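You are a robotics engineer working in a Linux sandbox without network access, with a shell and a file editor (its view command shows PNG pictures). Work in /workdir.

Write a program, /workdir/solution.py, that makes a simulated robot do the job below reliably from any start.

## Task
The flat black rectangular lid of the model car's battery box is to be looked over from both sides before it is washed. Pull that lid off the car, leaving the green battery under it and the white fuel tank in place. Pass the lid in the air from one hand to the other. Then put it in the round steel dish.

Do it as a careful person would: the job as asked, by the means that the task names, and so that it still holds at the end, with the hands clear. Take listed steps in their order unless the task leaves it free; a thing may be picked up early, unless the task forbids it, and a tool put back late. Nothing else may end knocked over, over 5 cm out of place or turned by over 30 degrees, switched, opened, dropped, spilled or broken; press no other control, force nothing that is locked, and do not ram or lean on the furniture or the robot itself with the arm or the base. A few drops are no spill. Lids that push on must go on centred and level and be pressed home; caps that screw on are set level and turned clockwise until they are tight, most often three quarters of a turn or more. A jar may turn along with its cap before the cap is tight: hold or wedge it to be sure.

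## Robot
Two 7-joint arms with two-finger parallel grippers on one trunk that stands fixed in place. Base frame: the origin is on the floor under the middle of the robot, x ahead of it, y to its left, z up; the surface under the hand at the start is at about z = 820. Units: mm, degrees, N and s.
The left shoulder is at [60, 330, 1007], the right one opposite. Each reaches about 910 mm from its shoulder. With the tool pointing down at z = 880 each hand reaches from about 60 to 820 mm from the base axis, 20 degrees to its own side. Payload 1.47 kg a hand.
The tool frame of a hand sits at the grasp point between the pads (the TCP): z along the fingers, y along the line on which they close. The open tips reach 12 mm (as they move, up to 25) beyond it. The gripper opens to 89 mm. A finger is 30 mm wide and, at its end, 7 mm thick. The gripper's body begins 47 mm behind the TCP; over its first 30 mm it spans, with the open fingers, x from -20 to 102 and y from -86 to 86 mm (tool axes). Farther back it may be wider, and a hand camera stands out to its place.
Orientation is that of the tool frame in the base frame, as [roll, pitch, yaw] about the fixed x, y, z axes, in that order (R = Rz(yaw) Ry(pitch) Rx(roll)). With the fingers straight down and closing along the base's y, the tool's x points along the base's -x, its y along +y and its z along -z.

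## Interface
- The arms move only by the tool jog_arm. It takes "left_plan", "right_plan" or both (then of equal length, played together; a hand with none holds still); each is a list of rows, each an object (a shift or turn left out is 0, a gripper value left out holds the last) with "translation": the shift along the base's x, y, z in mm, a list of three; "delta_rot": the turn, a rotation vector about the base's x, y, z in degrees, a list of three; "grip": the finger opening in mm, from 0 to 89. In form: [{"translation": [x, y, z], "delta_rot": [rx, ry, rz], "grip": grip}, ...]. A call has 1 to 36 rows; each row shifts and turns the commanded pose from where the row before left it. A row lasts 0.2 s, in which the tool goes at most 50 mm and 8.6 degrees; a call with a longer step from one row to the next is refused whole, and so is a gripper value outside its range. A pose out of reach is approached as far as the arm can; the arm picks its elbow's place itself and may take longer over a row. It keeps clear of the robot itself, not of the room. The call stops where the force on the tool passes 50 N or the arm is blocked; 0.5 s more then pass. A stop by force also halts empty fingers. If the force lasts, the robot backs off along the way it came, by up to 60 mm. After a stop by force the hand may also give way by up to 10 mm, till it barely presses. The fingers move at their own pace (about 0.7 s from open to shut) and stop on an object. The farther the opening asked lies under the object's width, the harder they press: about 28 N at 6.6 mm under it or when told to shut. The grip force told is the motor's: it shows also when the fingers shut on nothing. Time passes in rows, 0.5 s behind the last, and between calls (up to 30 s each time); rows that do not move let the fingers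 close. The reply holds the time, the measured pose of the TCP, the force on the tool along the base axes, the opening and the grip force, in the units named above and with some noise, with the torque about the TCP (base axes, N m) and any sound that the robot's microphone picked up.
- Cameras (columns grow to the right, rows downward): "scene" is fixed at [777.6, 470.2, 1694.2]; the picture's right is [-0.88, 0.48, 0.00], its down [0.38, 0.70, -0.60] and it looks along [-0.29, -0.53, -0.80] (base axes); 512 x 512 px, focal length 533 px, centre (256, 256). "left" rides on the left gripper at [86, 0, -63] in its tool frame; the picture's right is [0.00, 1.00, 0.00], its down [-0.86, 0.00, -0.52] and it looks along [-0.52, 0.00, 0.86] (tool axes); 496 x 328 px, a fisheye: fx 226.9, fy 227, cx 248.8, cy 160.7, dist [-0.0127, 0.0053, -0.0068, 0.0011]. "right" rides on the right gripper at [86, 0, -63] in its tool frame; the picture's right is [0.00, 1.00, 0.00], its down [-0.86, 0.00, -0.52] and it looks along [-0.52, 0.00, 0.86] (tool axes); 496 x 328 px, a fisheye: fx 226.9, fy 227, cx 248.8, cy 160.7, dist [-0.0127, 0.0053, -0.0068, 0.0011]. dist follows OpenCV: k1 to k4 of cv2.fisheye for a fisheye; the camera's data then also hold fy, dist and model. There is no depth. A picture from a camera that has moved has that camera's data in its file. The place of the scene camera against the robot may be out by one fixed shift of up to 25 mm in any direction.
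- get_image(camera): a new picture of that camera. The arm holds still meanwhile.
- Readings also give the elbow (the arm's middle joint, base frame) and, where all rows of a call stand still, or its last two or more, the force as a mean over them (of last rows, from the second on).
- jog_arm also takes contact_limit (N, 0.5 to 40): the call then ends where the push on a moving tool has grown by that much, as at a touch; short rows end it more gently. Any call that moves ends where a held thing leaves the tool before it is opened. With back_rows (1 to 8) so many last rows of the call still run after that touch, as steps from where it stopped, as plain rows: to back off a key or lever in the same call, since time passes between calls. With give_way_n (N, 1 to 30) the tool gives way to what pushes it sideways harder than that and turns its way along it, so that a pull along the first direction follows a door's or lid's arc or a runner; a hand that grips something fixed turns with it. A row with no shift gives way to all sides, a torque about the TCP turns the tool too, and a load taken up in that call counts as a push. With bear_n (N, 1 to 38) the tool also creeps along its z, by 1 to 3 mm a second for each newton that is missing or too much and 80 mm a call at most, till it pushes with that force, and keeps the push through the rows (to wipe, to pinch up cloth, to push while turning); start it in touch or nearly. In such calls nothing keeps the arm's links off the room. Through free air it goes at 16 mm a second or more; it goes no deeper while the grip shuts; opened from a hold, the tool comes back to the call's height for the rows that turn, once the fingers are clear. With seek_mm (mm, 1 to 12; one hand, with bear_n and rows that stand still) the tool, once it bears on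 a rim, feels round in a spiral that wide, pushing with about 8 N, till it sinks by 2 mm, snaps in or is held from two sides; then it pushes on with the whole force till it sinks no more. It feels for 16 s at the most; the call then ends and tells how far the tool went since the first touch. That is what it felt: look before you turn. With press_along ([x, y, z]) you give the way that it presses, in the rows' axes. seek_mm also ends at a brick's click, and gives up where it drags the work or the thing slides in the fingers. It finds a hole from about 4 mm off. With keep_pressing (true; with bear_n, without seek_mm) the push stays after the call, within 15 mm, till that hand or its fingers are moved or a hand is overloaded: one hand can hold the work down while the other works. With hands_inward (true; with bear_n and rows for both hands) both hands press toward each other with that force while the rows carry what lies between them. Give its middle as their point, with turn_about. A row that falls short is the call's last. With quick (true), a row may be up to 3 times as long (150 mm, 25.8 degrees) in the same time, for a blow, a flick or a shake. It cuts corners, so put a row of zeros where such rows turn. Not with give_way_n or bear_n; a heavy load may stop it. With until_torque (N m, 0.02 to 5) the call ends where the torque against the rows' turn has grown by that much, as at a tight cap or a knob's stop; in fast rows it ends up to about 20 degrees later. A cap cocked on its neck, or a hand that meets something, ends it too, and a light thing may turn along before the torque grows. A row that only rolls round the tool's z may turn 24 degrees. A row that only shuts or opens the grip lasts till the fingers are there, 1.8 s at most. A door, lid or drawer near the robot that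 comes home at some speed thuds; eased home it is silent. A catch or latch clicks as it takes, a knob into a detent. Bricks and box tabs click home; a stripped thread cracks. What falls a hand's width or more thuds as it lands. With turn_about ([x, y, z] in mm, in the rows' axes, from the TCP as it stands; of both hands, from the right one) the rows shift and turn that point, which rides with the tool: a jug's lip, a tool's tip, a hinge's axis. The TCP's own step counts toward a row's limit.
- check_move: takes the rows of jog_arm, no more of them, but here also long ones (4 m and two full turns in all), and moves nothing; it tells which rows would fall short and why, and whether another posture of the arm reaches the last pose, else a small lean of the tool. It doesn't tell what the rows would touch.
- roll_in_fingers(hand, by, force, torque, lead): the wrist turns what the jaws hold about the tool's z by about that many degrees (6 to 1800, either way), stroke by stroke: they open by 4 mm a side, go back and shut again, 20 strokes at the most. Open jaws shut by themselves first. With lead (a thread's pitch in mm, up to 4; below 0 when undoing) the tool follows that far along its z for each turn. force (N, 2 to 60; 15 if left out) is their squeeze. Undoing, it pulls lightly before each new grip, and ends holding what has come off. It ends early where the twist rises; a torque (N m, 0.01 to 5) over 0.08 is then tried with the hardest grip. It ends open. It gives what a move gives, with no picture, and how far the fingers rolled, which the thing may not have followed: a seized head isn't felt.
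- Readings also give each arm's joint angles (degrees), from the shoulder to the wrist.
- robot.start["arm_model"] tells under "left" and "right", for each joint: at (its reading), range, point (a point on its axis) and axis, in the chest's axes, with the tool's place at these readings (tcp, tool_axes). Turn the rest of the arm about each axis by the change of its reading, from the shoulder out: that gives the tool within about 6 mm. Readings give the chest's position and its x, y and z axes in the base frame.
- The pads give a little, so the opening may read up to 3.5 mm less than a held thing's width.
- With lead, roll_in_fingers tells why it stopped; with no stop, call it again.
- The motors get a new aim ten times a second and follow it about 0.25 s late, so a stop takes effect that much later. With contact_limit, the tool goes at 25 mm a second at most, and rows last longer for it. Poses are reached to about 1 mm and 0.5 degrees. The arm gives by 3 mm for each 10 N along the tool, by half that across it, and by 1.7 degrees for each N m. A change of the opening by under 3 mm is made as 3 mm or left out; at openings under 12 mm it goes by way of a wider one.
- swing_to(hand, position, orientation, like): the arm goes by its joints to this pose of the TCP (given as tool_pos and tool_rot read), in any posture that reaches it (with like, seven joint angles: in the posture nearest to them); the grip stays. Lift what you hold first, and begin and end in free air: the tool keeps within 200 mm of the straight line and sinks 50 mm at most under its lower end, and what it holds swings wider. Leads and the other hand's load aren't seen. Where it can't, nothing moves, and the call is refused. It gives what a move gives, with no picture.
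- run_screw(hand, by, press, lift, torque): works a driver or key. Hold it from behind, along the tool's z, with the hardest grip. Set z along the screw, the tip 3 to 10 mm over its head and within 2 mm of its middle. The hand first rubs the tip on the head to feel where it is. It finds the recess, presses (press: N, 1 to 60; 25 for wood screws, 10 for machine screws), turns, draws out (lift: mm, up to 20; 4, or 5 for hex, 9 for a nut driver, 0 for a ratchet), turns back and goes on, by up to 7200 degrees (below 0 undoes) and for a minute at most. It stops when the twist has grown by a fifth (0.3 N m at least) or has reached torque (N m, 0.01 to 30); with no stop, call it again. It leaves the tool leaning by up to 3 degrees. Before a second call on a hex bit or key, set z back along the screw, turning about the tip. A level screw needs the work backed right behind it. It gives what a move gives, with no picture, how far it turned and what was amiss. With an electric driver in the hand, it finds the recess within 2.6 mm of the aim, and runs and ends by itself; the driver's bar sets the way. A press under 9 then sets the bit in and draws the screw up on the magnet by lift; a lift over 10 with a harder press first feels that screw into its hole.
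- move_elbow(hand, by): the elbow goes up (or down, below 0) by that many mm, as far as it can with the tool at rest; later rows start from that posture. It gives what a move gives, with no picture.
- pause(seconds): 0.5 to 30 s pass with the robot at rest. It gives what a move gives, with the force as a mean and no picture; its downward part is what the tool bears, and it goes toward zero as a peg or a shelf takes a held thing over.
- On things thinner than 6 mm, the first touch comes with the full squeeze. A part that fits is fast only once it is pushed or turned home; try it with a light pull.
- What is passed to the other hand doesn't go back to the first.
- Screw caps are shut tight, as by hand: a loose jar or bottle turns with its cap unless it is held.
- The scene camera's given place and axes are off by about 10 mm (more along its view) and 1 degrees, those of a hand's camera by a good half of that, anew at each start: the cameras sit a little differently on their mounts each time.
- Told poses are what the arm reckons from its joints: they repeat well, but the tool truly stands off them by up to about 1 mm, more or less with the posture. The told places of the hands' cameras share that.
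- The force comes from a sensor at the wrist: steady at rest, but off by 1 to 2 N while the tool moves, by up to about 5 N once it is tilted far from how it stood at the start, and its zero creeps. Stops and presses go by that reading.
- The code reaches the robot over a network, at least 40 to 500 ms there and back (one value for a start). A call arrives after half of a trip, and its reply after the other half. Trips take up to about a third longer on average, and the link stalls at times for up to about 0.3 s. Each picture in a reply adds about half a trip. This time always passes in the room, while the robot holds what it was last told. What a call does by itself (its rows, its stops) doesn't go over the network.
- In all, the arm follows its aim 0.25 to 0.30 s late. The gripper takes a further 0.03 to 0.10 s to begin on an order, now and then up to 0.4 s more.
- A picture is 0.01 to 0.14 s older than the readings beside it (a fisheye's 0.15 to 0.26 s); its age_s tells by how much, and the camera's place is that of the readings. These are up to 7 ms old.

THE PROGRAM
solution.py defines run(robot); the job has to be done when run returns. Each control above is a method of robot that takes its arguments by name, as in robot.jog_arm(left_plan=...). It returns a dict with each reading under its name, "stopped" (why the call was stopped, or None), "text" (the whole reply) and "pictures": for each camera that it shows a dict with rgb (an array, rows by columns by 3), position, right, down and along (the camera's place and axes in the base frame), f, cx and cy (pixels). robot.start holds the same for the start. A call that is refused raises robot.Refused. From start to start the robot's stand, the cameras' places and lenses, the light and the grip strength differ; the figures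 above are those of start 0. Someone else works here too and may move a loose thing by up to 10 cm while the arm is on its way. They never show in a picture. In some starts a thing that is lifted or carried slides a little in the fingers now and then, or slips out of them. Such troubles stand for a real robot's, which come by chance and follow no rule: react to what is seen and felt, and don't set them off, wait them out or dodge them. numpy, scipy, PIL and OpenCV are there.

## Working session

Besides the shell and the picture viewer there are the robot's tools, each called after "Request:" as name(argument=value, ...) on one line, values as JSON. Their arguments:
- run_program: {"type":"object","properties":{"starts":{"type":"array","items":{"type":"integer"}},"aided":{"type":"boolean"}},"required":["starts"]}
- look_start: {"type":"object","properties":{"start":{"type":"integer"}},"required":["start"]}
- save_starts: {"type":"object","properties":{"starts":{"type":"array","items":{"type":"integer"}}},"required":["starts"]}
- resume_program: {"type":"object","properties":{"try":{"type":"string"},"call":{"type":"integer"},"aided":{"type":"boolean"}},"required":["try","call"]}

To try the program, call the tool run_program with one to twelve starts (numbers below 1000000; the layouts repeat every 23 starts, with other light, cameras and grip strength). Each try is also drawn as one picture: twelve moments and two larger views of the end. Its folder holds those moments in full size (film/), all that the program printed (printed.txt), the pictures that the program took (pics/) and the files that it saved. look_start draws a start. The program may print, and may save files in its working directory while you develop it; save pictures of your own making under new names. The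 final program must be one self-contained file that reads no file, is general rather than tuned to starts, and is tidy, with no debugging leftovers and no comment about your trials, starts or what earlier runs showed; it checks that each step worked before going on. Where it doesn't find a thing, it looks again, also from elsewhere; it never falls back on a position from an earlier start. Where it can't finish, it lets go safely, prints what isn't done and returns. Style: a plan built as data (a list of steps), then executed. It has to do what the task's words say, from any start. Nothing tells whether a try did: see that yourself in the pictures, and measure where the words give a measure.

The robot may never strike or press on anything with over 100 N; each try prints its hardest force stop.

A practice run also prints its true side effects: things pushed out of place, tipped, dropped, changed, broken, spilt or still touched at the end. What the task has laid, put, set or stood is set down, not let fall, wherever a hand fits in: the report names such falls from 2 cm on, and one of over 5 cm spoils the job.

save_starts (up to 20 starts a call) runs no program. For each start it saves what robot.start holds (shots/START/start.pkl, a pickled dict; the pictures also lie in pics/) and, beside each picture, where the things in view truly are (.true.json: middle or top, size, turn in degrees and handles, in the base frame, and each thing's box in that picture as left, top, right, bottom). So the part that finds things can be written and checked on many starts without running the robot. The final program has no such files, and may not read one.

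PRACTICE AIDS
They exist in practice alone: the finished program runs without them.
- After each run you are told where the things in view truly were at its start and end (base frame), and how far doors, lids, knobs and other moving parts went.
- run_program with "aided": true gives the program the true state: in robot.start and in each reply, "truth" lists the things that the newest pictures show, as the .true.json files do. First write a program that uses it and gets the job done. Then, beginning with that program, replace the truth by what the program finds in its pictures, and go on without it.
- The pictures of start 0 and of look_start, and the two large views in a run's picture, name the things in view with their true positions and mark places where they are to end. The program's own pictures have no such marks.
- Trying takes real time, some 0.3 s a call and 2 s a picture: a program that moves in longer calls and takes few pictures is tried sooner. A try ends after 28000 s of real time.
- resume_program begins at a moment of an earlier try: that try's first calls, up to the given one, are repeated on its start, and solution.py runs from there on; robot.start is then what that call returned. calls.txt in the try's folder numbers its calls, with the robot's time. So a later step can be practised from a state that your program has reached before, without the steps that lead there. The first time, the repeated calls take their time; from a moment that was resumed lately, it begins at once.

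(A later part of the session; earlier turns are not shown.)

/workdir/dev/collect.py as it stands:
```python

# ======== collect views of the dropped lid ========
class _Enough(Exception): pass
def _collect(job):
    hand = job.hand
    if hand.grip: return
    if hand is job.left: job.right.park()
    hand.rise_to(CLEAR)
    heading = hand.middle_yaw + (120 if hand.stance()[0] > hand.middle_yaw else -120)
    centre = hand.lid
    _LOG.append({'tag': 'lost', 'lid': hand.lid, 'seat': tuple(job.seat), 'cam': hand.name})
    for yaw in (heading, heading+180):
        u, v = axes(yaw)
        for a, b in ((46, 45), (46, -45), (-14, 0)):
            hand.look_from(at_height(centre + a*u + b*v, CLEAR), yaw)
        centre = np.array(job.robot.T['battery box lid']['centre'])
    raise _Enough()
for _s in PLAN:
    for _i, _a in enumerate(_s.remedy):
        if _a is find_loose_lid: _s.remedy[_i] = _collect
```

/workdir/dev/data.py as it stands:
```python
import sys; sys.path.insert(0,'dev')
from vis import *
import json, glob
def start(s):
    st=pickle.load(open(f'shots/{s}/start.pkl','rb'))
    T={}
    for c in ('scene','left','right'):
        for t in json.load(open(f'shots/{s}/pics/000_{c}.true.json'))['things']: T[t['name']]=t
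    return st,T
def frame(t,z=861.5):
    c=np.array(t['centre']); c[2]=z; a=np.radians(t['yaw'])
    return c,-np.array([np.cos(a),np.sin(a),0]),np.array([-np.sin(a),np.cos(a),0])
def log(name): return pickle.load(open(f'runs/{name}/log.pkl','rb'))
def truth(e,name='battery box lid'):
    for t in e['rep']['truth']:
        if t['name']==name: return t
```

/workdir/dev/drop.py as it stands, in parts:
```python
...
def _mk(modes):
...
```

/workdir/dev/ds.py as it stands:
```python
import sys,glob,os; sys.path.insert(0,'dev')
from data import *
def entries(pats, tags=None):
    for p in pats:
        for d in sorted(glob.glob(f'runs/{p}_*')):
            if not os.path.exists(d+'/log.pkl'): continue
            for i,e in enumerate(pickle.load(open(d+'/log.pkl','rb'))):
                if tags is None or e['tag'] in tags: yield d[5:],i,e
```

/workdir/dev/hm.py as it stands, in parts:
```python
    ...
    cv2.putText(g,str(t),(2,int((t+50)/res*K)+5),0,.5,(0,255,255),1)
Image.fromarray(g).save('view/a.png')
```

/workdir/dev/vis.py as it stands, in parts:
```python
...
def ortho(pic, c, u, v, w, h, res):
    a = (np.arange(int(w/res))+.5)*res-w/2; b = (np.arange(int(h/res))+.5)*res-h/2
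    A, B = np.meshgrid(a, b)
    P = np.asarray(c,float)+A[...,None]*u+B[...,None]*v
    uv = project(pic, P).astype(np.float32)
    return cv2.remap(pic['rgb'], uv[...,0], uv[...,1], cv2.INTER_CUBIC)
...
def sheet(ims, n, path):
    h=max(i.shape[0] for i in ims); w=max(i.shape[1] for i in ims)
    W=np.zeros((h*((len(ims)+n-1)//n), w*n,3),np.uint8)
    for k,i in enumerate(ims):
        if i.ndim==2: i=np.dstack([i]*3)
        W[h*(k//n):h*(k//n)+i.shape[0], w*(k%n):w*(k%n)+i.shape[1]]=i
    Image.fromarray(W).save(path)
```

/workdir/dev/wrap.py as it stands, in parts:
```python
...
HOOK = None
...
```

Request:
run_program(starts=[34,35,36,37,38,39,40,41,42,43,44,45], aided=true)

```text
start 34: the program ran to its end; ended at 95 s after 58 calls; force stops 0; side effects: battery lid was dropped, not set down; battery box lid was let fall 6 cm into its place; picture: runs/017_start34/film.png
truly, at the start (base frame, mm): model car middle [741.0, 78.0, 880.0], turned -57.0 degrees; battery box lid middle [717.0, 60.0, 860.0], turned -57.0 degrees; steel parts dish middle [500.0, -50.0, 832.0], turned -90.0 degrees; front foam wheel middle [616.0, 123.0, 850.0], turned -57.0 degrees; front left steering knuckle middle [624.0, 128.0, 850.0], turned to -0.0 degrees (shut -18.0, open 18.0)
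truly, at the end (base frame, mm): model car middle [742.0, 77.0, 880.0], turned -57.0 degrees; battery box lid middle [519.0, -51.0, 828.0], turned -80.0 degrees; steel parts dish middle [500.0, -50.0, 832.0], turned -90.0 degrees; pinion gear middle [654.0, -11.0, 824.0], turned -90.0 degrees; clutch shoe middle [667.0, -54.0, 822.0], turned -51.0 degrees; clutch shoe middle [669.0, -28.0, 822.0], turned -54.0 degrees; clutch nut middle [669.0, 4.0, 830.0], turned -80.0 degrees; cup washer middle [683.0, -49.0, 821.0], turned -90.0 degrees; clutch screw middle [692.0, -58.0, 822.0], turned -28.0 degrees; thrust ring middle [692.0, -66.0, 821.0], turned -90.0 degrees; exhaust coupler middle [667.0, 50.0, 833.0], turned -90.0 degrees; exhaust coupler middle [655.0, 65.0, 833.0], turned -90.0 degrees; exhaust coupler middle [681.0, 33.0, 833.0], turned -90.0 degrees; wheel nut middle [608.0, 117.0, 850.0], turned -57.0 degrees; flywheel middle [695.0, -4.0, 826.0], turned -54.0 degrees; front foam wheel middle [616.0, 122.0, 850.0], turned -57.0 degrees
truly, parts that move: front left steering knuckle turns from -18 (shut) to 18 (open) degrees: -0 at the start, -0.1 to -0 on the way, -0.1 at the end; tank lid turns from 0 (shut) to 85 (open) degrees: -0 at the start, -0 to -0 on the way, -0 at the end; front belt pulley turns from 0 (shut) to 360 (open) degrees: 1.4 at the start, 1.4 to 2.8 on the way, 2 at the end; front left tie rod turns from -20 (shut) to 20 (open) degrees: 0 at the start, 0 to 0.1 on the way, 0.1 at the end; front left suspension arm turns from 0 (shut) to 4 (open) degrees: -0 at the start, -0 to -0 on the way, -0 at the end; front right tie rod turns from -20 (shut) to 20 (open) degrees: 0 at the start, 0 to 0 on the way, 0 at the end; rear belt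 pulley turns from 0 (shut) to 360 (open) degrees: 1.9 at the start, 1.9 to 1.9 on the way, 1.9 at the end; receiver switch slides from 0 (shut) to 6 (open) mm: 0 at the start, 0 to 0 on the way, 0 at the end
Trying to bring the lid over the dish: the lid left the right hand

start 35: the program ran to its end; ended at 65 s after 48 calls; force stops 0; side effects: none; picture: runs/017_start35/film.png
truly, at the start (base frame, mm): model car middle [741.0, 128.0, 880.0], turned -57.0 degrees; battery box lid middle [717.0, 110.0, 860.0], turned -57.0 degrees; steel parts dish middle [500.0, 0.0, 832.0], turned -90.0 degrees; front foam wheel middle [616.0, 173.0, 850.0], turned -57.0 degrees; front left steering knuckle middle [624.0, 178.0, 850.0], turned to -0.0 degrees (shut -18.0, open 18.0); pinion gear middle [654.0, 39.0, 824.0], turned -90.0 degrees; clutch shoe middle [667.0, -4.0, 822.0], turned -51.0 degrees
truly, at the end (base frame, mm): model car middle [742.0, 127.0, 880.0], turned -57.0 degrees; battery box lid middle [671.0, 89.0, 854.0], turned -56.0 degrees; steel parts dish middle [591.0, 6.0, 832.0], turned -88.0 degrees; exhaust coupler middle [681.0, 83.0, 833.0], turned -90.0 degrees; exhaust coupler middle [667.0, 100.0, 833.0], turned -90.0 degrees; receiver battery middle [718.0, 110.0, 843.0], turned -57.0 degrees; front belt pulley middle [671.0, 137.0, 842.0], turned to 2.0 degrees (shut 0.0, open 360.0); tank lid middle [752.0, 144.0, 877.0], turned to -0.0 degrees (shut 0.0, open 85.0); exhaust coupler middle [655.0, 115.0, 833.0], turned -90.0 degrees; clutch nut middle [669.0, 54.0, 830.0], turned -80.0 degrees; pinion gear middle [654.0, 39.0, 824.0], turned -90.0 degrees; flywheel middle [695.0, 46.0, 826.0], turned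 -54.0 degrees; front left tie rod middle [670.0, 168.0, 849.0], turned to 0.1 degrees (shut -20.0, open 20.0); fuel tank middle [750.0, 132.0, 861.0], turned -57.0 degrees; clutch shoe middle [669.0, 22.0, 822.0], turned -54.0 degrees; clutch bell middle [722.0, 8.0, 833.0], turned -90.0 degrees
truly, parts that move: front left steering knuckle turns from -18 (shut) to 18 (open) degrees: -0 at the start, -0.1 to -0 on the way, -0.1 at the end; tank lid turns from 0 (shut) to 85 (open) degrees: -0 at the start, -0 to -0 on the way, -0 at the end; front belt pulley turns from 0 (shut) to 360 (open) degrees: 1.4 at the start, 1.4 to 2.8 on the way, 2 at the end; front left tie rod turns from -20 (shut) to 20 (open) degrees: 0 at the start, 0 to 0.1 on the way, 0.1 at the end; front left suspension arm turns from 0 (shut) to 4 (open) degrees: -0 at the start, -0 to -0 on the way, -0 at the end; receiver switch slides from 0 (shut) to 6 (open) mm: 0 at the start, 0 to 0 on the way, 0 at the end; rear belt pulley turns from 0 (shut) to 360 (open) degrees: 1.9 at the start, 1.9 to 2.8 on the way, 2.8 at the end; brake lever turns from 0 (shut) to 25 (open) degrees: -0 at the start, -0 to -0 on the way, -0 at the end
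Trying to offer the lid to the right hand: the lid left the left hand

start 36: the program ran to its end; ended at 72 s after 49 calls; force stops 0; side effects: battery lid was dropped, not set down; battery box lid was let fall 5 cm into its place; picture: runs/017_start36/film.png
truly, at the start (base frame, mm): model car middle [741.0, 78.0, 880.0], turned -57.0 degrees; battery box lid middle [717.0, 60.0, 860.0], turned -57.0 degrees; steel parts dish middle [500.0, -50.0, 832.0], turned -90.0 degrees
truly, at the end (base frame, mm): model car middle [742.0, 77.0, 880.0], turned -57.0 degrees; battery box lid middle [635.0, 33.0, 827.0], turned -58.0 degrees; steel parts dish middle [500.0, -50.0, 832.0], turned -90.0 degrees; exhaust coupler middle [667.0, 50.0, 833.0], turned -90.0 degrees; exhaust coupler middle [681.0, 33.0, 833.0], turned -90.0 degrees; exhaust coupler middle [655.0, 65.0, 833.0], turned -90.0 degrees; clutch nut middle [669.0, 4.0, 830.0], turned -80.0 degrees; front belt pulley middle [671.0, 86.0, 842.0], turned to 2.8 degrees (shut 0.0, open 360.0); pinion gear middle [654.0, -11.0, 824.0], turned -90.0 degrees; receiver battery middle [718.0, 59.0, 843.0], turned -57.0 degrees; clutch shoe middle [669.0, -28.0, 822.0], turned -54.0 degrees; front foam wheel middle [616.0, 122.0, 850.0], turned -57.0 degrees; front left tie rod middle [670.0, 118.0, 849.0], turned to 0.1 degrees (shut -20.0, open 20.0); flywheel middle [695.0, -4.0, 826.0], turned -54.0 degrees; front left steering knuckle middle [624.0, 127.0, 850.0], turned to -0.1 degrees (shut -18.0, open 18.0); clutch shoe middle [667.0, -54.0, 822.0], turned -51.0 degrees
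truly, parts that move: tank lid turns from 0 (shut) to 85 (open) degrees: -0 at the start, -0 to -0 on the way, -0 at the end; front belt pulley turns from 0 (shut) to 360 (open) degrees: 1.4 at the start, 1.1 to 4.2 on the way, 2.8 at the end; front left tie rod turns from -20 (shut) to 20 (open) degrees: 0 at the start, 0 to 0.1 on the way, 0.1 at the end; brake lever turns from 0 (shut) to 25 (open) degrees: -0 at the start, -0 to -0 on the way, -0 at the end; front right tie rod turns from -20 (shut) to 20 (open) degrees: 0 at the start, 0 to 0.1 on the way, 0.1 at the end; rear belt pulley turns from 0 (shut) to 360 (open) degrees: 1.9 at the start, 1.9 to 3.9 on the way, 3.9 at the end; front left suspension arm turns from 0 (shut) to 4 (open) degrees: -0 at the start, -0 to -0 on the way, -0 at the end; front left steering knuckle turns from -18 (shut) to 18 (open) degrees: -0 at the start, -0.1 to -0 on the way, -0.1 at the end
Trying to offer the lid to the right hand: the lid left the left hand

start 37: the program ran to its end; ended at 68 s after 48 calls; force stops 0; side effects: none; picture: runs/017_start37/film.png
truly, at the start (base frame, mm): model car middle [741.0, 128.0, 880.0], turned -57.0 degrees; battery box lid middle [717.0, 110.0, 860.0], turned -57.0 degrees; steel parts dish middle [500.0, 0.0, 832.0], turned -90.0 degrees; front foam wheel middle [616.0, 173.0, 850.0], turned -57.0 degrees; front left steering knuckle middle [624.0, 178.0, 850.0], turned to -0.0 degrees (shut -18.0, open 18.0); front left suspension arm middle [652.0, 189.0, 841.0], turned to -0.0 degrees (shut 0.0, open 4.0); front left tie rod middle [670.0, 168.0, 849.0], turned to 0.0 degrees (shut -20.0, open 20.0); exhaust coupler middle [655.0, 115.0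, 833.0], turned -90.0 degrees
truly, at the end (base frame, mm): model car middle [742.0, 127.0, 880.0], turned -57.0 degrees; battery box lid middle [698.0, 102.0, 862.0], turned -57.0 degrees; steel parts dish middle [500.0, 0.0, 832.0], turned -90.0 degrees; tank lid middle [752.0, 144.0, 877.0], turned to -0.0 degrees (shut 0.0, open 85.0); receiver battery middle [718.0, 109.0, 843.0], turned -57.0 degrees; fuel tank middle [750.0, 132.0, 861.0], turned -57.0 degrees; exhaust coupler middle [681.0, 83.0, 833.0], turned -90.0 degrees; front belt pulley middle [672.0, 136.0, 842.0], turned to 3.4 degrees (shut 0.0, open 360.0); exhaust coupler middle [667.0, 100.0, 833.0], turned -90.0 degrees; exhaust coupler middle [655.0, 115.0, 833.0], turned -90.0 degrees; front left tie rod middle [670.0, 167.0, 849.0], turned to 0.1 degrees (shut -20.0, open 20.0); clutch nut middle [669.0, 54.0, 830.0], turned -80.0 degrees; flywheel middle [695.0, 46.0, 826.0], turned -54.0 degrees; pinion gear middle [654.0, 39.0, 824.0], turned -90.0 degrees; rear belt pulley middle [767.0, 7.0, 852.0], turned to 4.6 degrees (shut 0.0, open 360.0); clutch bell middle [722.0, 8.0, 833.0], turned -90.0 degrees
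truly, parts that move: front left steering knuckle turns from -18 (shut) to 18 (open) degrees: -0 at the start, -0.1 to -0 on the way, -0.1 at the end; front left suspension arm turns from 0 (shut) to 4 (open) degrees: -0 at the start, -0 to -0 on the way, -0 at the end; front left tie rod turns from -20 (shut) to 20 (open) degrees: 0 at the start, 0 to 0.1 on the way, 0.1 at the end; tank lid turns from 0 (shut) to 85 (open) degrees: -0 at the start, -0 to -0 on the way, -0 at the end; front belt pulley turns from 0 (shut) to 360 (open) degrees: 1.4 at the start, 1.4 to 3.6 on the way, 3.4 at the end; brake lever turns from 0 (shut) to 25 (open) degrees: -0 at the start, -0 to -0 on the way, -0 at the end; rear belt pulley turns from 0 (shut) to 360 (open) degrees: 1.9 at the start, 1.9 to 4.6 on the way, 4.6 at the end; front right tie rod turns from -20 (shut) to 20 (open) degrees: 0 at the start, 0 to 0.1 on the way, 0.1 at the end
Trying to offer the lid to the right hand: the lid left the left hand

start 38: the program ran to its end; ended at 86 s after 58 calls; force stops 0; side effects: battery box lid was let fall 4 cm into its place; picture: runs/017_start38/film.png
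truly, at the start (base frame, mm): model car middle [741.0, 78.0, 880.0], turned -57.0 degrees; battery box lid middle [717.0, 60.0, 860.0], turned -57.0 degrees; steel parts dish middle [500.0, -50.0, 832.0], turned -90.0 degrees; front foam wheel middle [616.0, 123.0, 850.0], turned -57.0 degrees; front left steering knuckle middle [624.0, 128.0, 850.0], turned to -0.0 degrees (shut -18.0, open 18.0); front left suspension arm middle [652.0, 139.0, 841.0], turned to -0.0 degrees (shut 0.0, open 4.0); front left tie rod middle [670.0, 118.0, 849.0], turned to 0.0 degrees (shut -20.0, open 20.0); exhaust coupler middle [655.0, 65.0, 833.0], turned -90.0 degrees; front belt pulley middle [671.0, 87.0, 842.0], turned to 1.4 degrees (shut 0.0, open 360.0); exhaust coupler middle [667.0, 50.0, 833.0], turned -90.0 degrees; exhaust coupler middle [681.0, 33.0, 833.0], turned -90.0 degrees; pinion gear middle [654.0, -11.0, 824.0], turned -90.0 degrees
truly, at the end (base frame, mm): model car middle [742.0, 78.0, 880.0], turned -57.0 degrees; battery box lid middle [481.0, -50.0, 828.0], turned -87.0 degrees; steel parts dish middle [500.0, -50.0, 832.0], turned -90.0 degrees; pinion gear middle [654.0, -11.0, 824.0], turned -90.0 degrees; clutch shoe middle [667.0, -54.0, 822.0], turned -51.0 degrees; clutch shoe middle [669.0, -28.0, 822.0], turned -54.0 degrees; clutch nut middle [669.0, 4.0, 830.0], turned -80.0 degrees; wheel nut middle [609.0, 118.0, 850.0], turned -57.0 degrees; cup washer middle [683.0, -49.0, 821.0], turned -90.0 degrees; exhaust coupler middle [655.0, 65.0, 833.0], turned -90.0 degrees; exhaust coupler middle [667.0, 50.0, 833.0], turned -90.0 degrees; clutch screw middle [692.0, -58.0, 822.0], turned -28.0 degrees; front foam wheel middle [616.0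, 123.0, 850.0], turned -57.0 degrees; exhaust coupler middle [681.0, 33.0, 833.0], turned -90.0 degrees; thrust ring middle [692.0, -66.0, 821.0], turned -90.0 degrees; flywheel middle [695.0, -4.0, 826.0], turned -54.0 degrees
truly, parts that move: front left steering knuckle turns from -18 (shut) to 18 (open) degrees: -0 at the start, -0.1 to -0 on the way, -0.1 at the end; front left suspension arm turns from 0 (shut) to 4 (open) degrees: -0 at the start, -0 to -0 on the way, -0 at the end; front left tie rod turns from -20 (shut) to 20 (open) degrees: 0 at the start, 0 to 0.1 on the way, 0.1 at the end; front belt pulley turns from 0 (shut) to 360 (open) degrees: 1.4 at the start, 1.3 to 2.4 on the way, 1.6 at the end; tank lid turns from 0 (shut) to 85 (open) degrees: -0 at the start, -0 to -0 on the way, -0 at the end; rear belt pulley turns from 0 (shut) to 360 (open) degrees: 1.9 at the start, 1.9 to 1.9 on the way, 1.9 at the end; brake lever turns from 0 (shut) to 25 (open) degrees: -0 at the start, -0 to -0 on the way, -0 at the end; front right tie rod turns from -20 (shut) to 20 (open) degrees: 0 at the start, 0 to 0 on the way, 0 at the end
Trying to bring the lid over the dish: the lid left the right hand

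start 39: the program ran to its end; ended at 68 s after 49 calls; force stops 0; side effects: none; picture: runs/017_start39/film.png
truly, at the start (base frame, mm): model car middle [741.0, 128.0, 880.0], turned -57.0 degrees; battery box lid middle [717.0, 110.0, 860.0], turned -57.0 degrees; steel parts dish middle [500.0, 0.0, 832.0], turned -90.0 degrees
truly, at the end (base frame, mm): model car middle [741.0, 127.0, 880.0], turned -57.0 degrees; battery box lid middle [681.0, 88.0, 854.0], turned -58.0 degrees; steel parts dish middle [500.0, 0.0, 832.0], turned -90.0 degrees; receiver battery middle [718.0, 110.0, 843.0], turned -57.0 degrees; tank lid middle [751.0, 144.0, 877.0], turned to -0.0 degrees (shut 0.0, open 85.0); exhaust coupler middle [667.0, 100.0, 833.0], turned -90.0 degrees; front belt pulley middle [671.0, 136.0, 842.0], turned to 2.1 degrees (shut 0.0, open 360.0); exhaust coupler middle [655.0, 115.0, 833.0], turned -90.0 degrees; clutch nut middle [669.0, 54.0, 830.0], turned -80.0 degrees; fuel tank middle [750.0, 132.0, 861.0], turned -57.0 degrees; flywheel middle [695.0, 46.0, 826.0], turned -54.0 degrees; pinion gear middle [654.0, 39.0, 824.0], turned -90.0 degrees; front left tie rod middle [670.0, 168.0, 849.0], turned to 0.1 degrees (shut -20.0, open 20.0); clutch shoe middle [669.0, 22.0, 822.0], turned -54.0 degrees; clutch bell middle [722.0, 8.0, 833.0], turned -90.0 degrees; rear belt pulley middle [767.0, 7.0, 852.0], turned to 2.9 degrees (shut 0.0, open 360.0)
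truly, parts that move: tank lid turns from 0 (shut) to 85 (open) degrees: -0 at the start, -0 to -0 on the way, -0 at the end; front belt pulley turns from 0 (shut) to 360 (open) degrees: 1.4 at the start, 1 to 2.1 on the way, 2.1 at the end; front left tie rod turns from -20 (shut) to 20 (open) degrees: 0 at the start, 0 to 0.1 on the way, 0.1 at the end; front left suspension arm turns from 0 (shut) to 4 (open) degrees: -0 at the start, -0 to -0 on the way, -0 at the end; rear belt pulley turns from 0 (shut) to 360 (open) degrees: 1.9 at the start, 1.9 to 2.9 on the way, 2.9 at the end; brake lever turns from 0 (shut) to 25 (open) degrees: -0 at the start, -0 to -0 on the way, -0 at the end; front left steering knuckle turns from -18 (shut) to 18 (open) degrees: -0 at the start, -0.1 to -0 on the way, -0.1 at the end; front right tie rod turns from -20 (shut) to 20 (open) degrees: 0 at the start, 0 to 0.1 on the way, 0.1 at the end
Trying to offer the lid to the right hand: the lid left the left hand

start 40: the program ran to its end; ended at 86 s after 49 calls; force stops 0; side effects: none; picture: runs/017_start40/film.png
truly, at the start (base frame, mm): model car middle [741.0, 78.0, 880.0], turned -57.0 degrees; battery box lid middle [717.0, 60.0, 860.0], turned -57.0 degrees; steel parts dish middle [500.0, -50.0, 832.0], turned -90.0 degrees; front foam wheel middle [616.0, 123.0, 850.0], turned -57.0 degrees; front left steering knuckle middle [624.0, 128.0, 850.0], turned to -0.0 degrees (shut -18.0, open 18.0); front left suspension arm middle [652.0, 139.0, 841.0], turned to -0.0 degrees (shut 0.0, open 4.0); front left tie rod middle [670.0, 118.0, 849.0], turned to 0.0 degrees (shut -20.0, open 20.0); exhaust coupler middle [655.0, 65.0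, 833.0], turned -90.0 degrees; front belt pulley middle [671.0, 87.0, 842.0], turned to 1.4 degrees (shut 0.0, open 360.0); exhaust coupler middle [667.0, 50.0, 833.0], turned -90.0 degrees
truly, at the end (base frame, mm): model car middle [741.0, 77.0, 880.0], turned -57.0 degrees; battery box lid middle [669.0, 41.0, 854.0], turned -56.0 degrees; steel parts dish middle [500.0, -50.0, 832.0], turned -90.0 degrees; exhaust coupler middle [681.0, 33.0, 833.0], turned -90.0 degrees; receiver battery middle [718.0, 60.0, 843.0], turned -57.0 degrees; front belt pulley middle [671.0, 87.0, 842.0], turned to 1.6 degrees (shut 0.0, open 360.0); exhaust coupler middle [655.0, 65.0, 833.0], turned -90.0 degrees; tank lid middle [751.0, 94.0, 877.0], turned to -0.0 degrees (shut 0.0, open 85.0); clutch nut middle [669.0, 4.0, 830.0], turned -80.0 degrees; pinion gear middle [654.0, -11.0, 824.0], turned -90.0 degrees; front left tie rod middle [670.0, 118.0, 849.0], turned to 0.1 degrees (shut -20.0, open 20.0); flywheel middle [695.0, -4.0, 826.0], turned -54.0 degrees; fuel tank middle [750.0, 82.0, 861.0], turned -57.0 degrees; clutch shoe middle [669.0, -28.0, 822.0], turned -54.0 degrees; front foam wheel middle [616.0, 122.0, 850.0], turned -57.0 degrees; clutch bell middle [722.0, -42.0, 833.0], turned -90.0 degrees
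truly, parts that move: front left steering knuckle turns from -18 (shut) to 18 (open) degrees: -0 at the start, -0.1 to -0 on the way, -0.1 at the end; front left suspension arm turns from 0 (shut) to 4 (open) degrees: -0 at the start, -0 to -0 on the way, -0 at the end; front left tie rod turns from -20 (shut) to 20 (open) degrees: 0 at the start, 0 to 0.1 on the way, 0.1 at the end; front belt pulley turns from 0 (shut) to 360 (open) degrees: 1.4 at the start, 1.4 to 2.2 on the way, 1.6 at the end; tank lid turns from 0 (shut) to 85 (open) degrees: -0 at the start, -0 to -0 on the way, -0 at the end; front right tie rod turns from -20 (shut) to 20 (open) degrees: 0 at the start, 0 to 0.1 on the way, 0.1 at the end; rear belt pulley turns from 0 (shut) to 360 (open) degrees: 1.9 at the start, 1.9 to 2.2 on the way, 2.2 at the end; receiver switch slides from 0 (shut) to 6 (open) mm: 0 at the start, 0 to 0 on the way, 0 at the end
Trying to offer the lid to the right hand: the lid left the left hand

start 41: the program ran to its end; ended at 77 s after 48 calls; force stops 0; side effects: battery box lid was let fall 3 cm into its place; picture: runs/017_start41/film.png
truly, at the start (base frame, mm): model car middle [741.0, 128.0, 880.0], turned -57.0 degrees; battery box lid middle [717.0, 110.0, 860.0], turned -57.0 degrees; steel parts dish middle [500.0, 0.0, 832.0], turned -90.0 degrees; front foam wheel middle [616.0, 173.0, 850.0], turned -57.0 degrees; front left steering knuckle middle [624.0, 178.0, 850.0], turned to -0.0 degrees (shut -18.0, open 18.0); front left suspension arm middle [652.0, 189.0, 841.0], turned to -0.0 degrees (shut 0.0, open 4.0); front left tie rod middle [670.0, 168.0, 849.0], turned to 0.0 degrees (shut -20.0, open 20.0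); exhaust coupler middle [655.0, 115.0, 833.0], turned -90.0 degrees; front belt pulley middle [671.0, 137.0, 842.0], turned to 1.4 degrees (shut 0.0, open 360.0)
truly, at the end (base frame, mm): model car middle [742.0, 127.0, 880.0], turned -57.0 degrees; battery box lid middle [682.0, 82.0, 854.0], turned -41.0 degrees; steel parts dish middle [500.0, 0.0, 832.0], turned -90.0 degrees; receiver battery middle [718.0, 110.0, 843.0], turned -57.0 degrees; tank lid middle [751.0, 144.0, 877.0], turned to -0.0 degrees (shut 0.0, open 85.0); exhaust coupler middle [667.0, 100.0, 833.0], turned -90.0 degrees; clutch nut middle [669.0, 54.0, 830.0], turned -80.0 degrees; front belt pulley middle [671.0, 137.0, 842.0], turned to 1.9 degrees (shut 0.0, open 360.0); exhaust coupler middle [655.0, 115.0, 833.0], turned -90.0 degrees; flywheel middle [695.0, 46.0, 826.0], turned -54.0 degrees; pinion gear middle [654.0, 39.0, 824.0], turned -90.0 degrees; fuel tank middle [750.0, 132.0, 861.0], turned -57.0 degrees; clutch shoe middle [669.0, 22.0, 822.0], turned -54.0 degrees; clutch bell middle [722.0, 8.0, 833.0], turned -90.0 degrees; front left tie rod middle [670.0, 168.0, 849.0], turned to 0.1 degrees (shut -20.0, open 20.0); rear belt pulley middle [767.0, 7.0, 852.0], turned to 2.6 degrees (shut 0.0, open 360.0)
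truly, parts that move: front left steering knuckle turns from -18 (shut) to 18 (open) degrees: -0 at the start, -0.1 to -0 on the way, -0.1 at the end; front left suspension arm turns from 0 (shut) to 4 (open) degrees: -0 at the start, -0 to -0 on the way, -0 at the end; front left tie rod turns from -20 (shut) to 20 (open) degrees: 0 at the start, 0 to 0.1 on the way, 0.1 at the end; front belt pulley turns from 0 (shut) to 360 (open) degrees: 1.4 at the start, 1.4 to 1.9 on the way, 1.9 at the end; tank lid turns from 0 (shut) to 85 (open) degrees: -0 at the start, -0 to -0 on the way, -0 at the end; rear belt pulley turns from 0 (shut) to 360 (open) degrees: 1.9 at the start, 1.9 to 2.6 on the way, 2.6 at the end; brake lever turns from 0 (shut) to 25 (open) degrees: -0 at the start, -0 to -0 on the way, -0 at the end; receiver switch slides from 0 (shut) to 6 (open) mm: 0 at the start, 0 to 0 on the way, 0 at the end
Trying to offer the lid to the right hand: the lid left the left hand

start 42: the program ran to its end; ended at 103 s after 58 calls; force stops 0; side effects: battery lid was dropped, not set down; battery box lid was let fall 6 cm into its place; picture: runs/017_start42/film.png
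truly, at the start (base frame, mm): model car middle [741.0, 78.0, 880.0], turned -57.0 degrees; battery box lid middle [717.0, 60.0, 860.0], turned -57.0 degrees; steel parts dish middle [500.0, -50.0, 832.0], turned -90.0 degrees; front foam wheel middle [616.0, 123.0, 850.0], turned -57.0 degrees; front left steering knuckle middle [624.0, 128.0, 850.0], turned to -0.0 degrees (shut -18.0, open 18.0); front left suspension arm middle [652.0, 139.0, 841.0], turned to -0.0 degrees (shut 0.0, open 4.0); front left tie rod middle [670.0, 118.0, 849.0], turned to 0.0 degrees (shut -20.0, open 20.0)
truly, at the end (base frame, mm): model car middle [742.0, 77.0, 880.0], turned -57.0 degrees; battery box lid middle [496.0, -56.0, 831.0], turned -131.0 degrees; steel parts dish middle [500.0, -50.0, 832.0], turned -90.0 degrees; pinion gear middle [654.0, -11.0, 824.0], turned -90.0 degrees; clutch shoe middle [667.0, -54.0, 822.0], turned -51.0 degrees; clutch shoe middle [669.0, -28.0, 822.0], turned -54.0 degrees; clutch nut middle [669.0, 4.0, 830.0], turned -80.0 degrees; cup washer middle [683.0, -49.0, 821.0], turned -90.0 degrees; clutch screw middle [692.0, -58.0, 822.0], turned -28.0 degrees; thrust ring middle [692.0, -66.0, 821.0], turned -90.0 degrees; exhaust coupler middle [655.0, 65.0, 833.0], turned -90.0 degrees; exhaust coupler middle [667.0, 50.0, 833.0], turned -90.0 degrees; wheel nut middle [609.0, 117.0, 850.0], turned -57.0 degrees; exhaust coupler middle [681.0, 33.0, 833.0], turned -90.0 degrees; flywheel middle [695.0, -4.0, 826.0], turned -54.0 degrees; front foam wheel middle [616.0, 122.0, 850.0], turned -57.0 degrees
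truly, parts that move: front left steering knuckle turns from -18 (shut) to 18 (open) degrees: -0 at the start, -0.1 to -0 on the way, -0.1 at the end; front left suspension arm turns from 0 (shut) to 4 (open) degrees: -0 at the start, -0 to -0 on the way, -0 at the end; front left tie rod turns from -20 (shut) to 20 (open) degrees: 0 at the start, 0 to 0.1 on the way, 0.1 at the end; tank lid turns from 0 (shut) to 85 (open) degrees: -0 at the start, -0 to -0 on the way, -0 at the end; front belt pulley turns from 0 (shut) to 360 (open) degrees: 1.4 at the start, 1.4 to 2.2 on the way, 2 at the end; rear belt pulley turns from 0 (shut) to 360 (open) degrees: 1.9 at the start, 1.9 to 1.9 on the way, 1.9 at the end; front right tie rod turns from -20 (shut) to 20 (open) degrees: 0 at the start, 0 to 0 on the way, 0 at the end; receiver switch slides from 0 (shut) to 6 (open) mm: 0 at the start, 0 to 0 on the way, 0 at the end
Trying to bring the lid over the dish: the lid left the right hand

start 43: the program ran to its end; ended at 78 s after 49 calls; force stops 0; side effects: battery box lid was let fall 5 cm into its place; picture: runs/017_start43/film.png
truly, at the start (base frame, mm): model car middle [741.0, 78.0, 880.0], turned -57.0 degrees; battery box lid middle [717.0, 60.0, 860.0], turned -57.0 degrees; steel parts dish middle [500.0, -50.0, 832.0], turned -90.0 degrees; front foam wheel middle [616.0, 123.0, 850.0], turned -57.0 degrees; front left steering knuckle middle [624.0, 128.0, 850.0], turned to -0.0 degrees (shut -18.0, open 18.0); front left suspension arm middle [652.0, 139.0, 841.0], turned to -0.0 degrees (shut 0.0, open 4.0)
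truly, at the end (base frame, mm): model car middle [741.0, 78.0, 880.0], turned -57.0 degrees; battery box lid middle [631.0, 31.0, 827.0], turned -57.0 degrees; steel parts dish middle [500.0, -50.0, 832.0], turned -90.0 degrees; exhaust coupler middle [667.0, 50.0, 833.0], turned -90.0 degrees; exhaust coupler middle [681.0, 33.0, 833.0], turned -90.0 degrees; exhaust coupler middle [655.0, 65.0, 833.0], turned -90.0 degrees; clutch nut middle [669.0, 4.0, 830.0], turned -80.0 degrees; pinion gear middle [654.0, -11.0, 824.0], turned -90.0 degrees; front belt pulley middle [671.0, 87.0, 842.0], turned to 1.4 degrees (shut 0.0, open 360.0); clutch shoe middle [669.0, -28.0, 822.0], turned -54.0 degrees; receiver battery middle [718.0, 60.0, 843.0], turned -57.0 degrees; front foam wheel middle [616.0, 123.0, 850.0], turned -57.0 degrees; flywheel middle [695.0, -4.0, 826.0], turned -54.0 degrees; front left tie rod middle [670.0, 118.0, 849.0], turned to 0.1 degrees (shut -20.0, open 20.0); front left steering knuckle middle [624.0, 128.0, 850.0], turned to -0.1 degrees (shut -18.0, open 18.0); clutch shoe middle [667.0, -54.0, 822.0], turned -51.0 degrees
truly, parts that move: front left steering knuckle turns from -18 (shut) to 18 (open) degrees: -0 at the start, -0.1 to -0 on the way, -0.1 at the end; front left suspension arm turns from 0 (shut) to 4 (open) degrees: -0 at the start, -0 to -0 on the way, -0 at the end; tank lid turns from 0 (shut) to 85 (open) degrees: -0 at the start, -0 to -0 on the way, -0 at the end; front belt pulley turns from 0 (shut) to 360 (open) degrees: 1.4 at the start, 1.1 to 1.9 on the way, 1.4 at the end; front left tie rod turns from -20 (shut) to 20 (open) degrees: 0 at the start, 0 to 0.1 on the way, 0.1 at the end; rear belt pulley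 turns from 0 (shut) to 360 (open) degrees: 1.9 at the start, 1.9 to 2 on the way, 2 at the end; brake lever turns from 0 (shut) to 25 (open) degrees: -0 at the start, -0 to -0 on the way, -0 at the end; receiver switch slides from 0 (shut) to 6 (open) mm: 0 at the start, 0 to 0 on the way, 0 at the end
Trying to offer the lid to the right hand: the lid left the left hand

start 44: the program ran to its end; ended at 69 s after 48 calls; force stops 0; side effects: none; picture: runs/017_start44/film.png
truly, at the start (base frame, mm): model car middle [741.0, 78.0, 880.0], turned -57.0 degrees; battery box lid middle [717.0, 60.0, 860.0], turned -57.0 degrees; steel parts dish middle [500.0, -50.0, 832.0], turned -90.0 degrees; front foam wheel middle [616.0, 123.0, 850.0], turned -57.0 degrees; front left steering knuckle middle [624.0, 128.0, 850.0], turned to -0.0 degrees (shut -18.0, open 18.0); clutch shoe middle [667.0, -54.0, 822.0], turned -51.0 degrees
truly, at the end (base frame, mm): model car middle [742.0, 77.0, 880.0], turned -57.0 degrees; battery box lid middle [703.0, 53.0, 862.0], turned -55.0 degrees; steel parts dish middle [500.0, -50.0, 832.0], turned -90.0 degrees; tank lid middle [751.0, 94.0, 877.0], turned to -0.0 degrees (shut 0.0, open 85.0); receiver battery middle [718.0, 59.0, 843.0], turned -57.0 degrees; fuel tank middle [750.0, 82.0, 861.0], turned -57.0 degrees; exhaust coupler middle [681.0, 33.0, 833.0], turned -90.0 degrees; front belt pulley middle [671.0, 86.0, 842.0], turned to 3.0 degrees (shut 0.0, open 360.0); exhaust coupler middle [667.0, 50.0, 833.0], turned -90.0 degrees; exhaust coupler middle [655.0, 65.0, 833.0], turned -90.0 degrees; front left tie rod middle [670.0, 117.0, 849.0], turned to 0.1 degrees (shut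 -20.0, open 20.0); clutch nut middle [669.0, 4.0, 830.0], turned -80.0 degrees; flywheel middle [695.0, -4.0, 826.0], turned -54.0 degrees; rear belt pulley middle [767.0, -43.0, 852.0], turned to 4.1 degrees (shut 0.0, open 360.0); clutch bell middle [722.0, -42.0, 833.0], turned -90.0 degrees; pinion gear middle [654.0, -11.0, 824.0], turned -90.0 degrees
truly, parts that move: front left steering knuckle turns from -18 (shut) to 18 (open) degrees: -0 at the start, -0.1 to -0 on the way, -0.1 at the end; tank lid turns from 0 (shut) to 85 (open) degrees: -0 at the start, -0 to -0 on the way, -0 at the end; front belt pulley turns from 0 (shut) to 360 (open) degrees: 1.4 at the start, 1.4 to 5.1 on the way, 3 at the end; front left tie rod turns from -20 (shut) to 20 (open) degrees: 0 at the start, 0 to 0.1 on the way, 0.1 at the end; front left suspension arm turns from 0 (shut) to 4 (open) degrees: -0 at the start, -0 to -0 on the way, -0 at the end; rear belt pulley turns from 0 (shut) to 360 (open) degrees: 1.9 at the start, 1.9 to 4.1 on the way, 4.1 at the end; receiver switch slides from 0 (shut) to 6 (open) mm: 0 at the start, 0 to 0 on the way, 0 at the end; front right tie rod turns from -20 (shut) to 20 (open) degrees: 0 at the start, 0 to 0.1 on the way, 0.1 at the end
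Trying to offer the lid to the right hand: the lid left the left hand

start 45: the program ran to its end; ended at 70 s after 48 calls; force stops 0; side effects: battery box lid was let fall 3 cm into its place; picture: runs/017_start45/film.png
truly, at the start (base frame, mm): model car middle [741.0, 78.0, 880.0], turned -57.0 degrees; battery box lid middle [717.0, 60.0, 860.0], turned -57.0 degrees; steel parts dish middle [500.0, -50.0, 832.0], turned -90.0 degrees; front foam wheel middle [616.0, 123.0, 850.0], turned -57.0 degrees; front left steering knuckle middle [624.0, 128.0, 850.0], turned to -0.0 degrees (shut -18.0, open 18.0); front left suspension arm middle [652.0, 139.0, 841.0], turned to -0.0 degrees (shut 0.0, open 4.0); front left tie rod middle [670.0, 118.0, 849.0], turned to 0.0 degrees (shut -20.0, open 20.0); exhaust coupler middle [655.0, 65.0, 833.0], turned -90.0 degrees; front belt pulley middle [671.0, 87.0, 842.0], turned to 1.4 degrees (shut 0.0, open 360.0); exhaust coupler middle [667.0, 50.0, 833.0], turned -90.0 degrees; exhaust coupler middle [681.0, 33.0, 833.0], turned -90.0 degrees; clutch nut middle [669.0, 4.0, 830.0], turned -80.0 degrees
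truly, at the end (base frame, mm): model car middle [742.0, 77.0, 880.0], turned -57.0 degrees; battery box lid middle [694.0, 40.0, 851.0], turned -57.0 degrees; steel parts dish middle [500.0, -50.0, 832.0], turned -90.0 degrees; tank lid middle [752.0, 94.0, 877.0], turned to -0.0 degrees (shut 0.0, open 85.0); receiver battery middle [718.0, 60.0, 843.0], turned -57.0 degrees; exhaust coupler middle [681.0, 33.0, 833.0], turned -90.0 degrees; exhaust coupler middle [667.0, 50.0, 834.0], turned -90.0 degrees; fuel tank middle [750.0, 82.0, 861.0], turned -57.0 degrees; front belt pulley middle [671.0, 87.0, 842.0], turned to 2.1 degrees (shut 0.0, open 360.0); clutch nut middle [669.0, 4.0, 830.0], turned -80.0 degrees; exhaust coupler middle [655.0, 65.0, 833.0], turned -90.0 degrees; flywheel middle [695.0, -4.0, 826.0], turned -54.0 degrees; pinion gear middle [654.0, -11.0, 824.0], turned -90.0 degrees; front left tie rod middle [670.0, 118.0, 849.0], turned to 0.1 degrees (shut -20.0, open 20.0); rear belt pulley middle [767.0, -43.0, 852.0], turned to 2.9 degrees (shut 0.0, open 360.0); clutch bell middle [722.0, -42.0, 833.0], turned -90.0 degrees
truly, parts that move: front left steering knuckle turns from -18 (shut) to 18 (open) degrees: -0 at the start, -0.1 to -0 on the way, -0.1 at the end; front left suspension arm turns from 0 (shut) to 4 (open) degrees: -0 at the start, -0 to -0 on the way, -0 at the end; front left tie rod turns from -20 (shut) to 20 (open) degrees: 0 at the start, 0 to 0.1 on the way, 0.1 at the end; front belt pulley turns from 0 (shut) to 360 (open) degrees: 1.4 at the start, 1.4 to 3.5 on the way, 2.1 at the end; tank lid turns from 0 (shut) to 85 (open) degrees: -0 at the start, -0 to -0 on the way, -0 at the end; rear belt pulley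 turns from 0 (shut) to 360 (open) degrees: 1.9 at the start, 1.9 to 2.9 on the way, 2.9 at the end; brake lever turns from 0 (shut) to 25 (open) degrees: -0 at the start, -0 to -0 on the way, -0 at the end; front right tie rod turns from -20 (shut) to 20 (open) degrees: 0 at the start, 0 to 0.1 on the way, 0.1 at the end
Trying to offer the lid to the right hand: the lid left the left hand
```

```bash
cd /workdir && cut -c1-60,120-220 runs/017_start35/out.txt | grep dish | sed 's/\(.\{45\}\).*dish/\1 dish/' | awk '{k=$(NF-1) $NF; if(k!=p) print; p=k}'
python3 - <<'E'
import sys; sys.path.insert(0,'/workdir/dev')
from ds import *
ims=[]
for s in range(34,46):
    L=log(f'017_start{s}'); k=[i for i,e in enumerate(L) if e['tag']=='lost'][0]
    t=truth(L[k+1]); print(s,L[k]['cam'],L[k]['lid'].round(),t['centre'],t['yaw'],t['tilt'],t['foot_top_z'],len(L)-k-1)
    for i in (1,3,5):
        e=L[k+i]; c=np.array(t['centre'])
        im=ortho(e['pic'],c,np.array([1,0,0]),np.array([0,-1,0]),110,100,0.5)
        im=np.clip(im*(110/np.median(im)),0,255).astype(np.uint8)
        cv2.putText(im,f"{s}/{i} t{t['tilt']}",(2,14),0,0.5,(255,255,0),1); ims.append(im)
sheet(ims,6,'view/a.png')
E
```

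```text
  see dish pic 0 0.53 [492.5   2.5 845. ] 0.0
5 t8.4 measure_lid/look_from/look l [692.1 10 dish [500.0, 0.0]
27 t44.6 offer_lid/carry/go/play/check_hold/r dish [591.0, 6.0]
34 right [534. -24. 892.] [519.0, -51.0, 828.0] -80.0 167 [819.0, 838.0] 6
35 left [609.  73. 881.] [671.0, 89.0, 854.0] -56.0 0 [847.0, 860.0] 6
36 left [635.  31. 880.] [635.0, 33.0, 827.0] -58.0 0 [820.0, 833.0] 6
37 left [657.  89. 882.] [698.0, 102.0, 862.0] -57.0 5 [853.0, 871.0] 6
38 right [505. -39. 886.] [481.0, -50.0, 828.0] -87.0 167 [819.0, 838.0] 6
39 left [685.  94. 881.] [681.0, 88.0, 854.0] -58.0 0 [847.0, 860.0] 6
40 left [667.  39. 881.] [669.0, 41.0, 854.0] -56.0 0 [847.0, 860.0] 6
41 left [607.  75. 881.] [682.0, 82.0, 854.0] -41.0 2 [846.0, 862.0] 6
42 right [526. -30. 892.] [496.0, -56.0, 831.0] -131.0 0 [824.0, 837.0] 6
43 left [631.  32. 881.] [631.0, 31.0, 827.0] -57.0 0 [820.0, 833.0] 6
44 left [631.  30. 881.] [703.0, 53.0, 862.0] -55.0 5 [853.0, 871.0] 6
45 left [608.  26. 882.] [694.0, 40.0, 851.0] -57.0 38 [834.0, 867.0] 6
```

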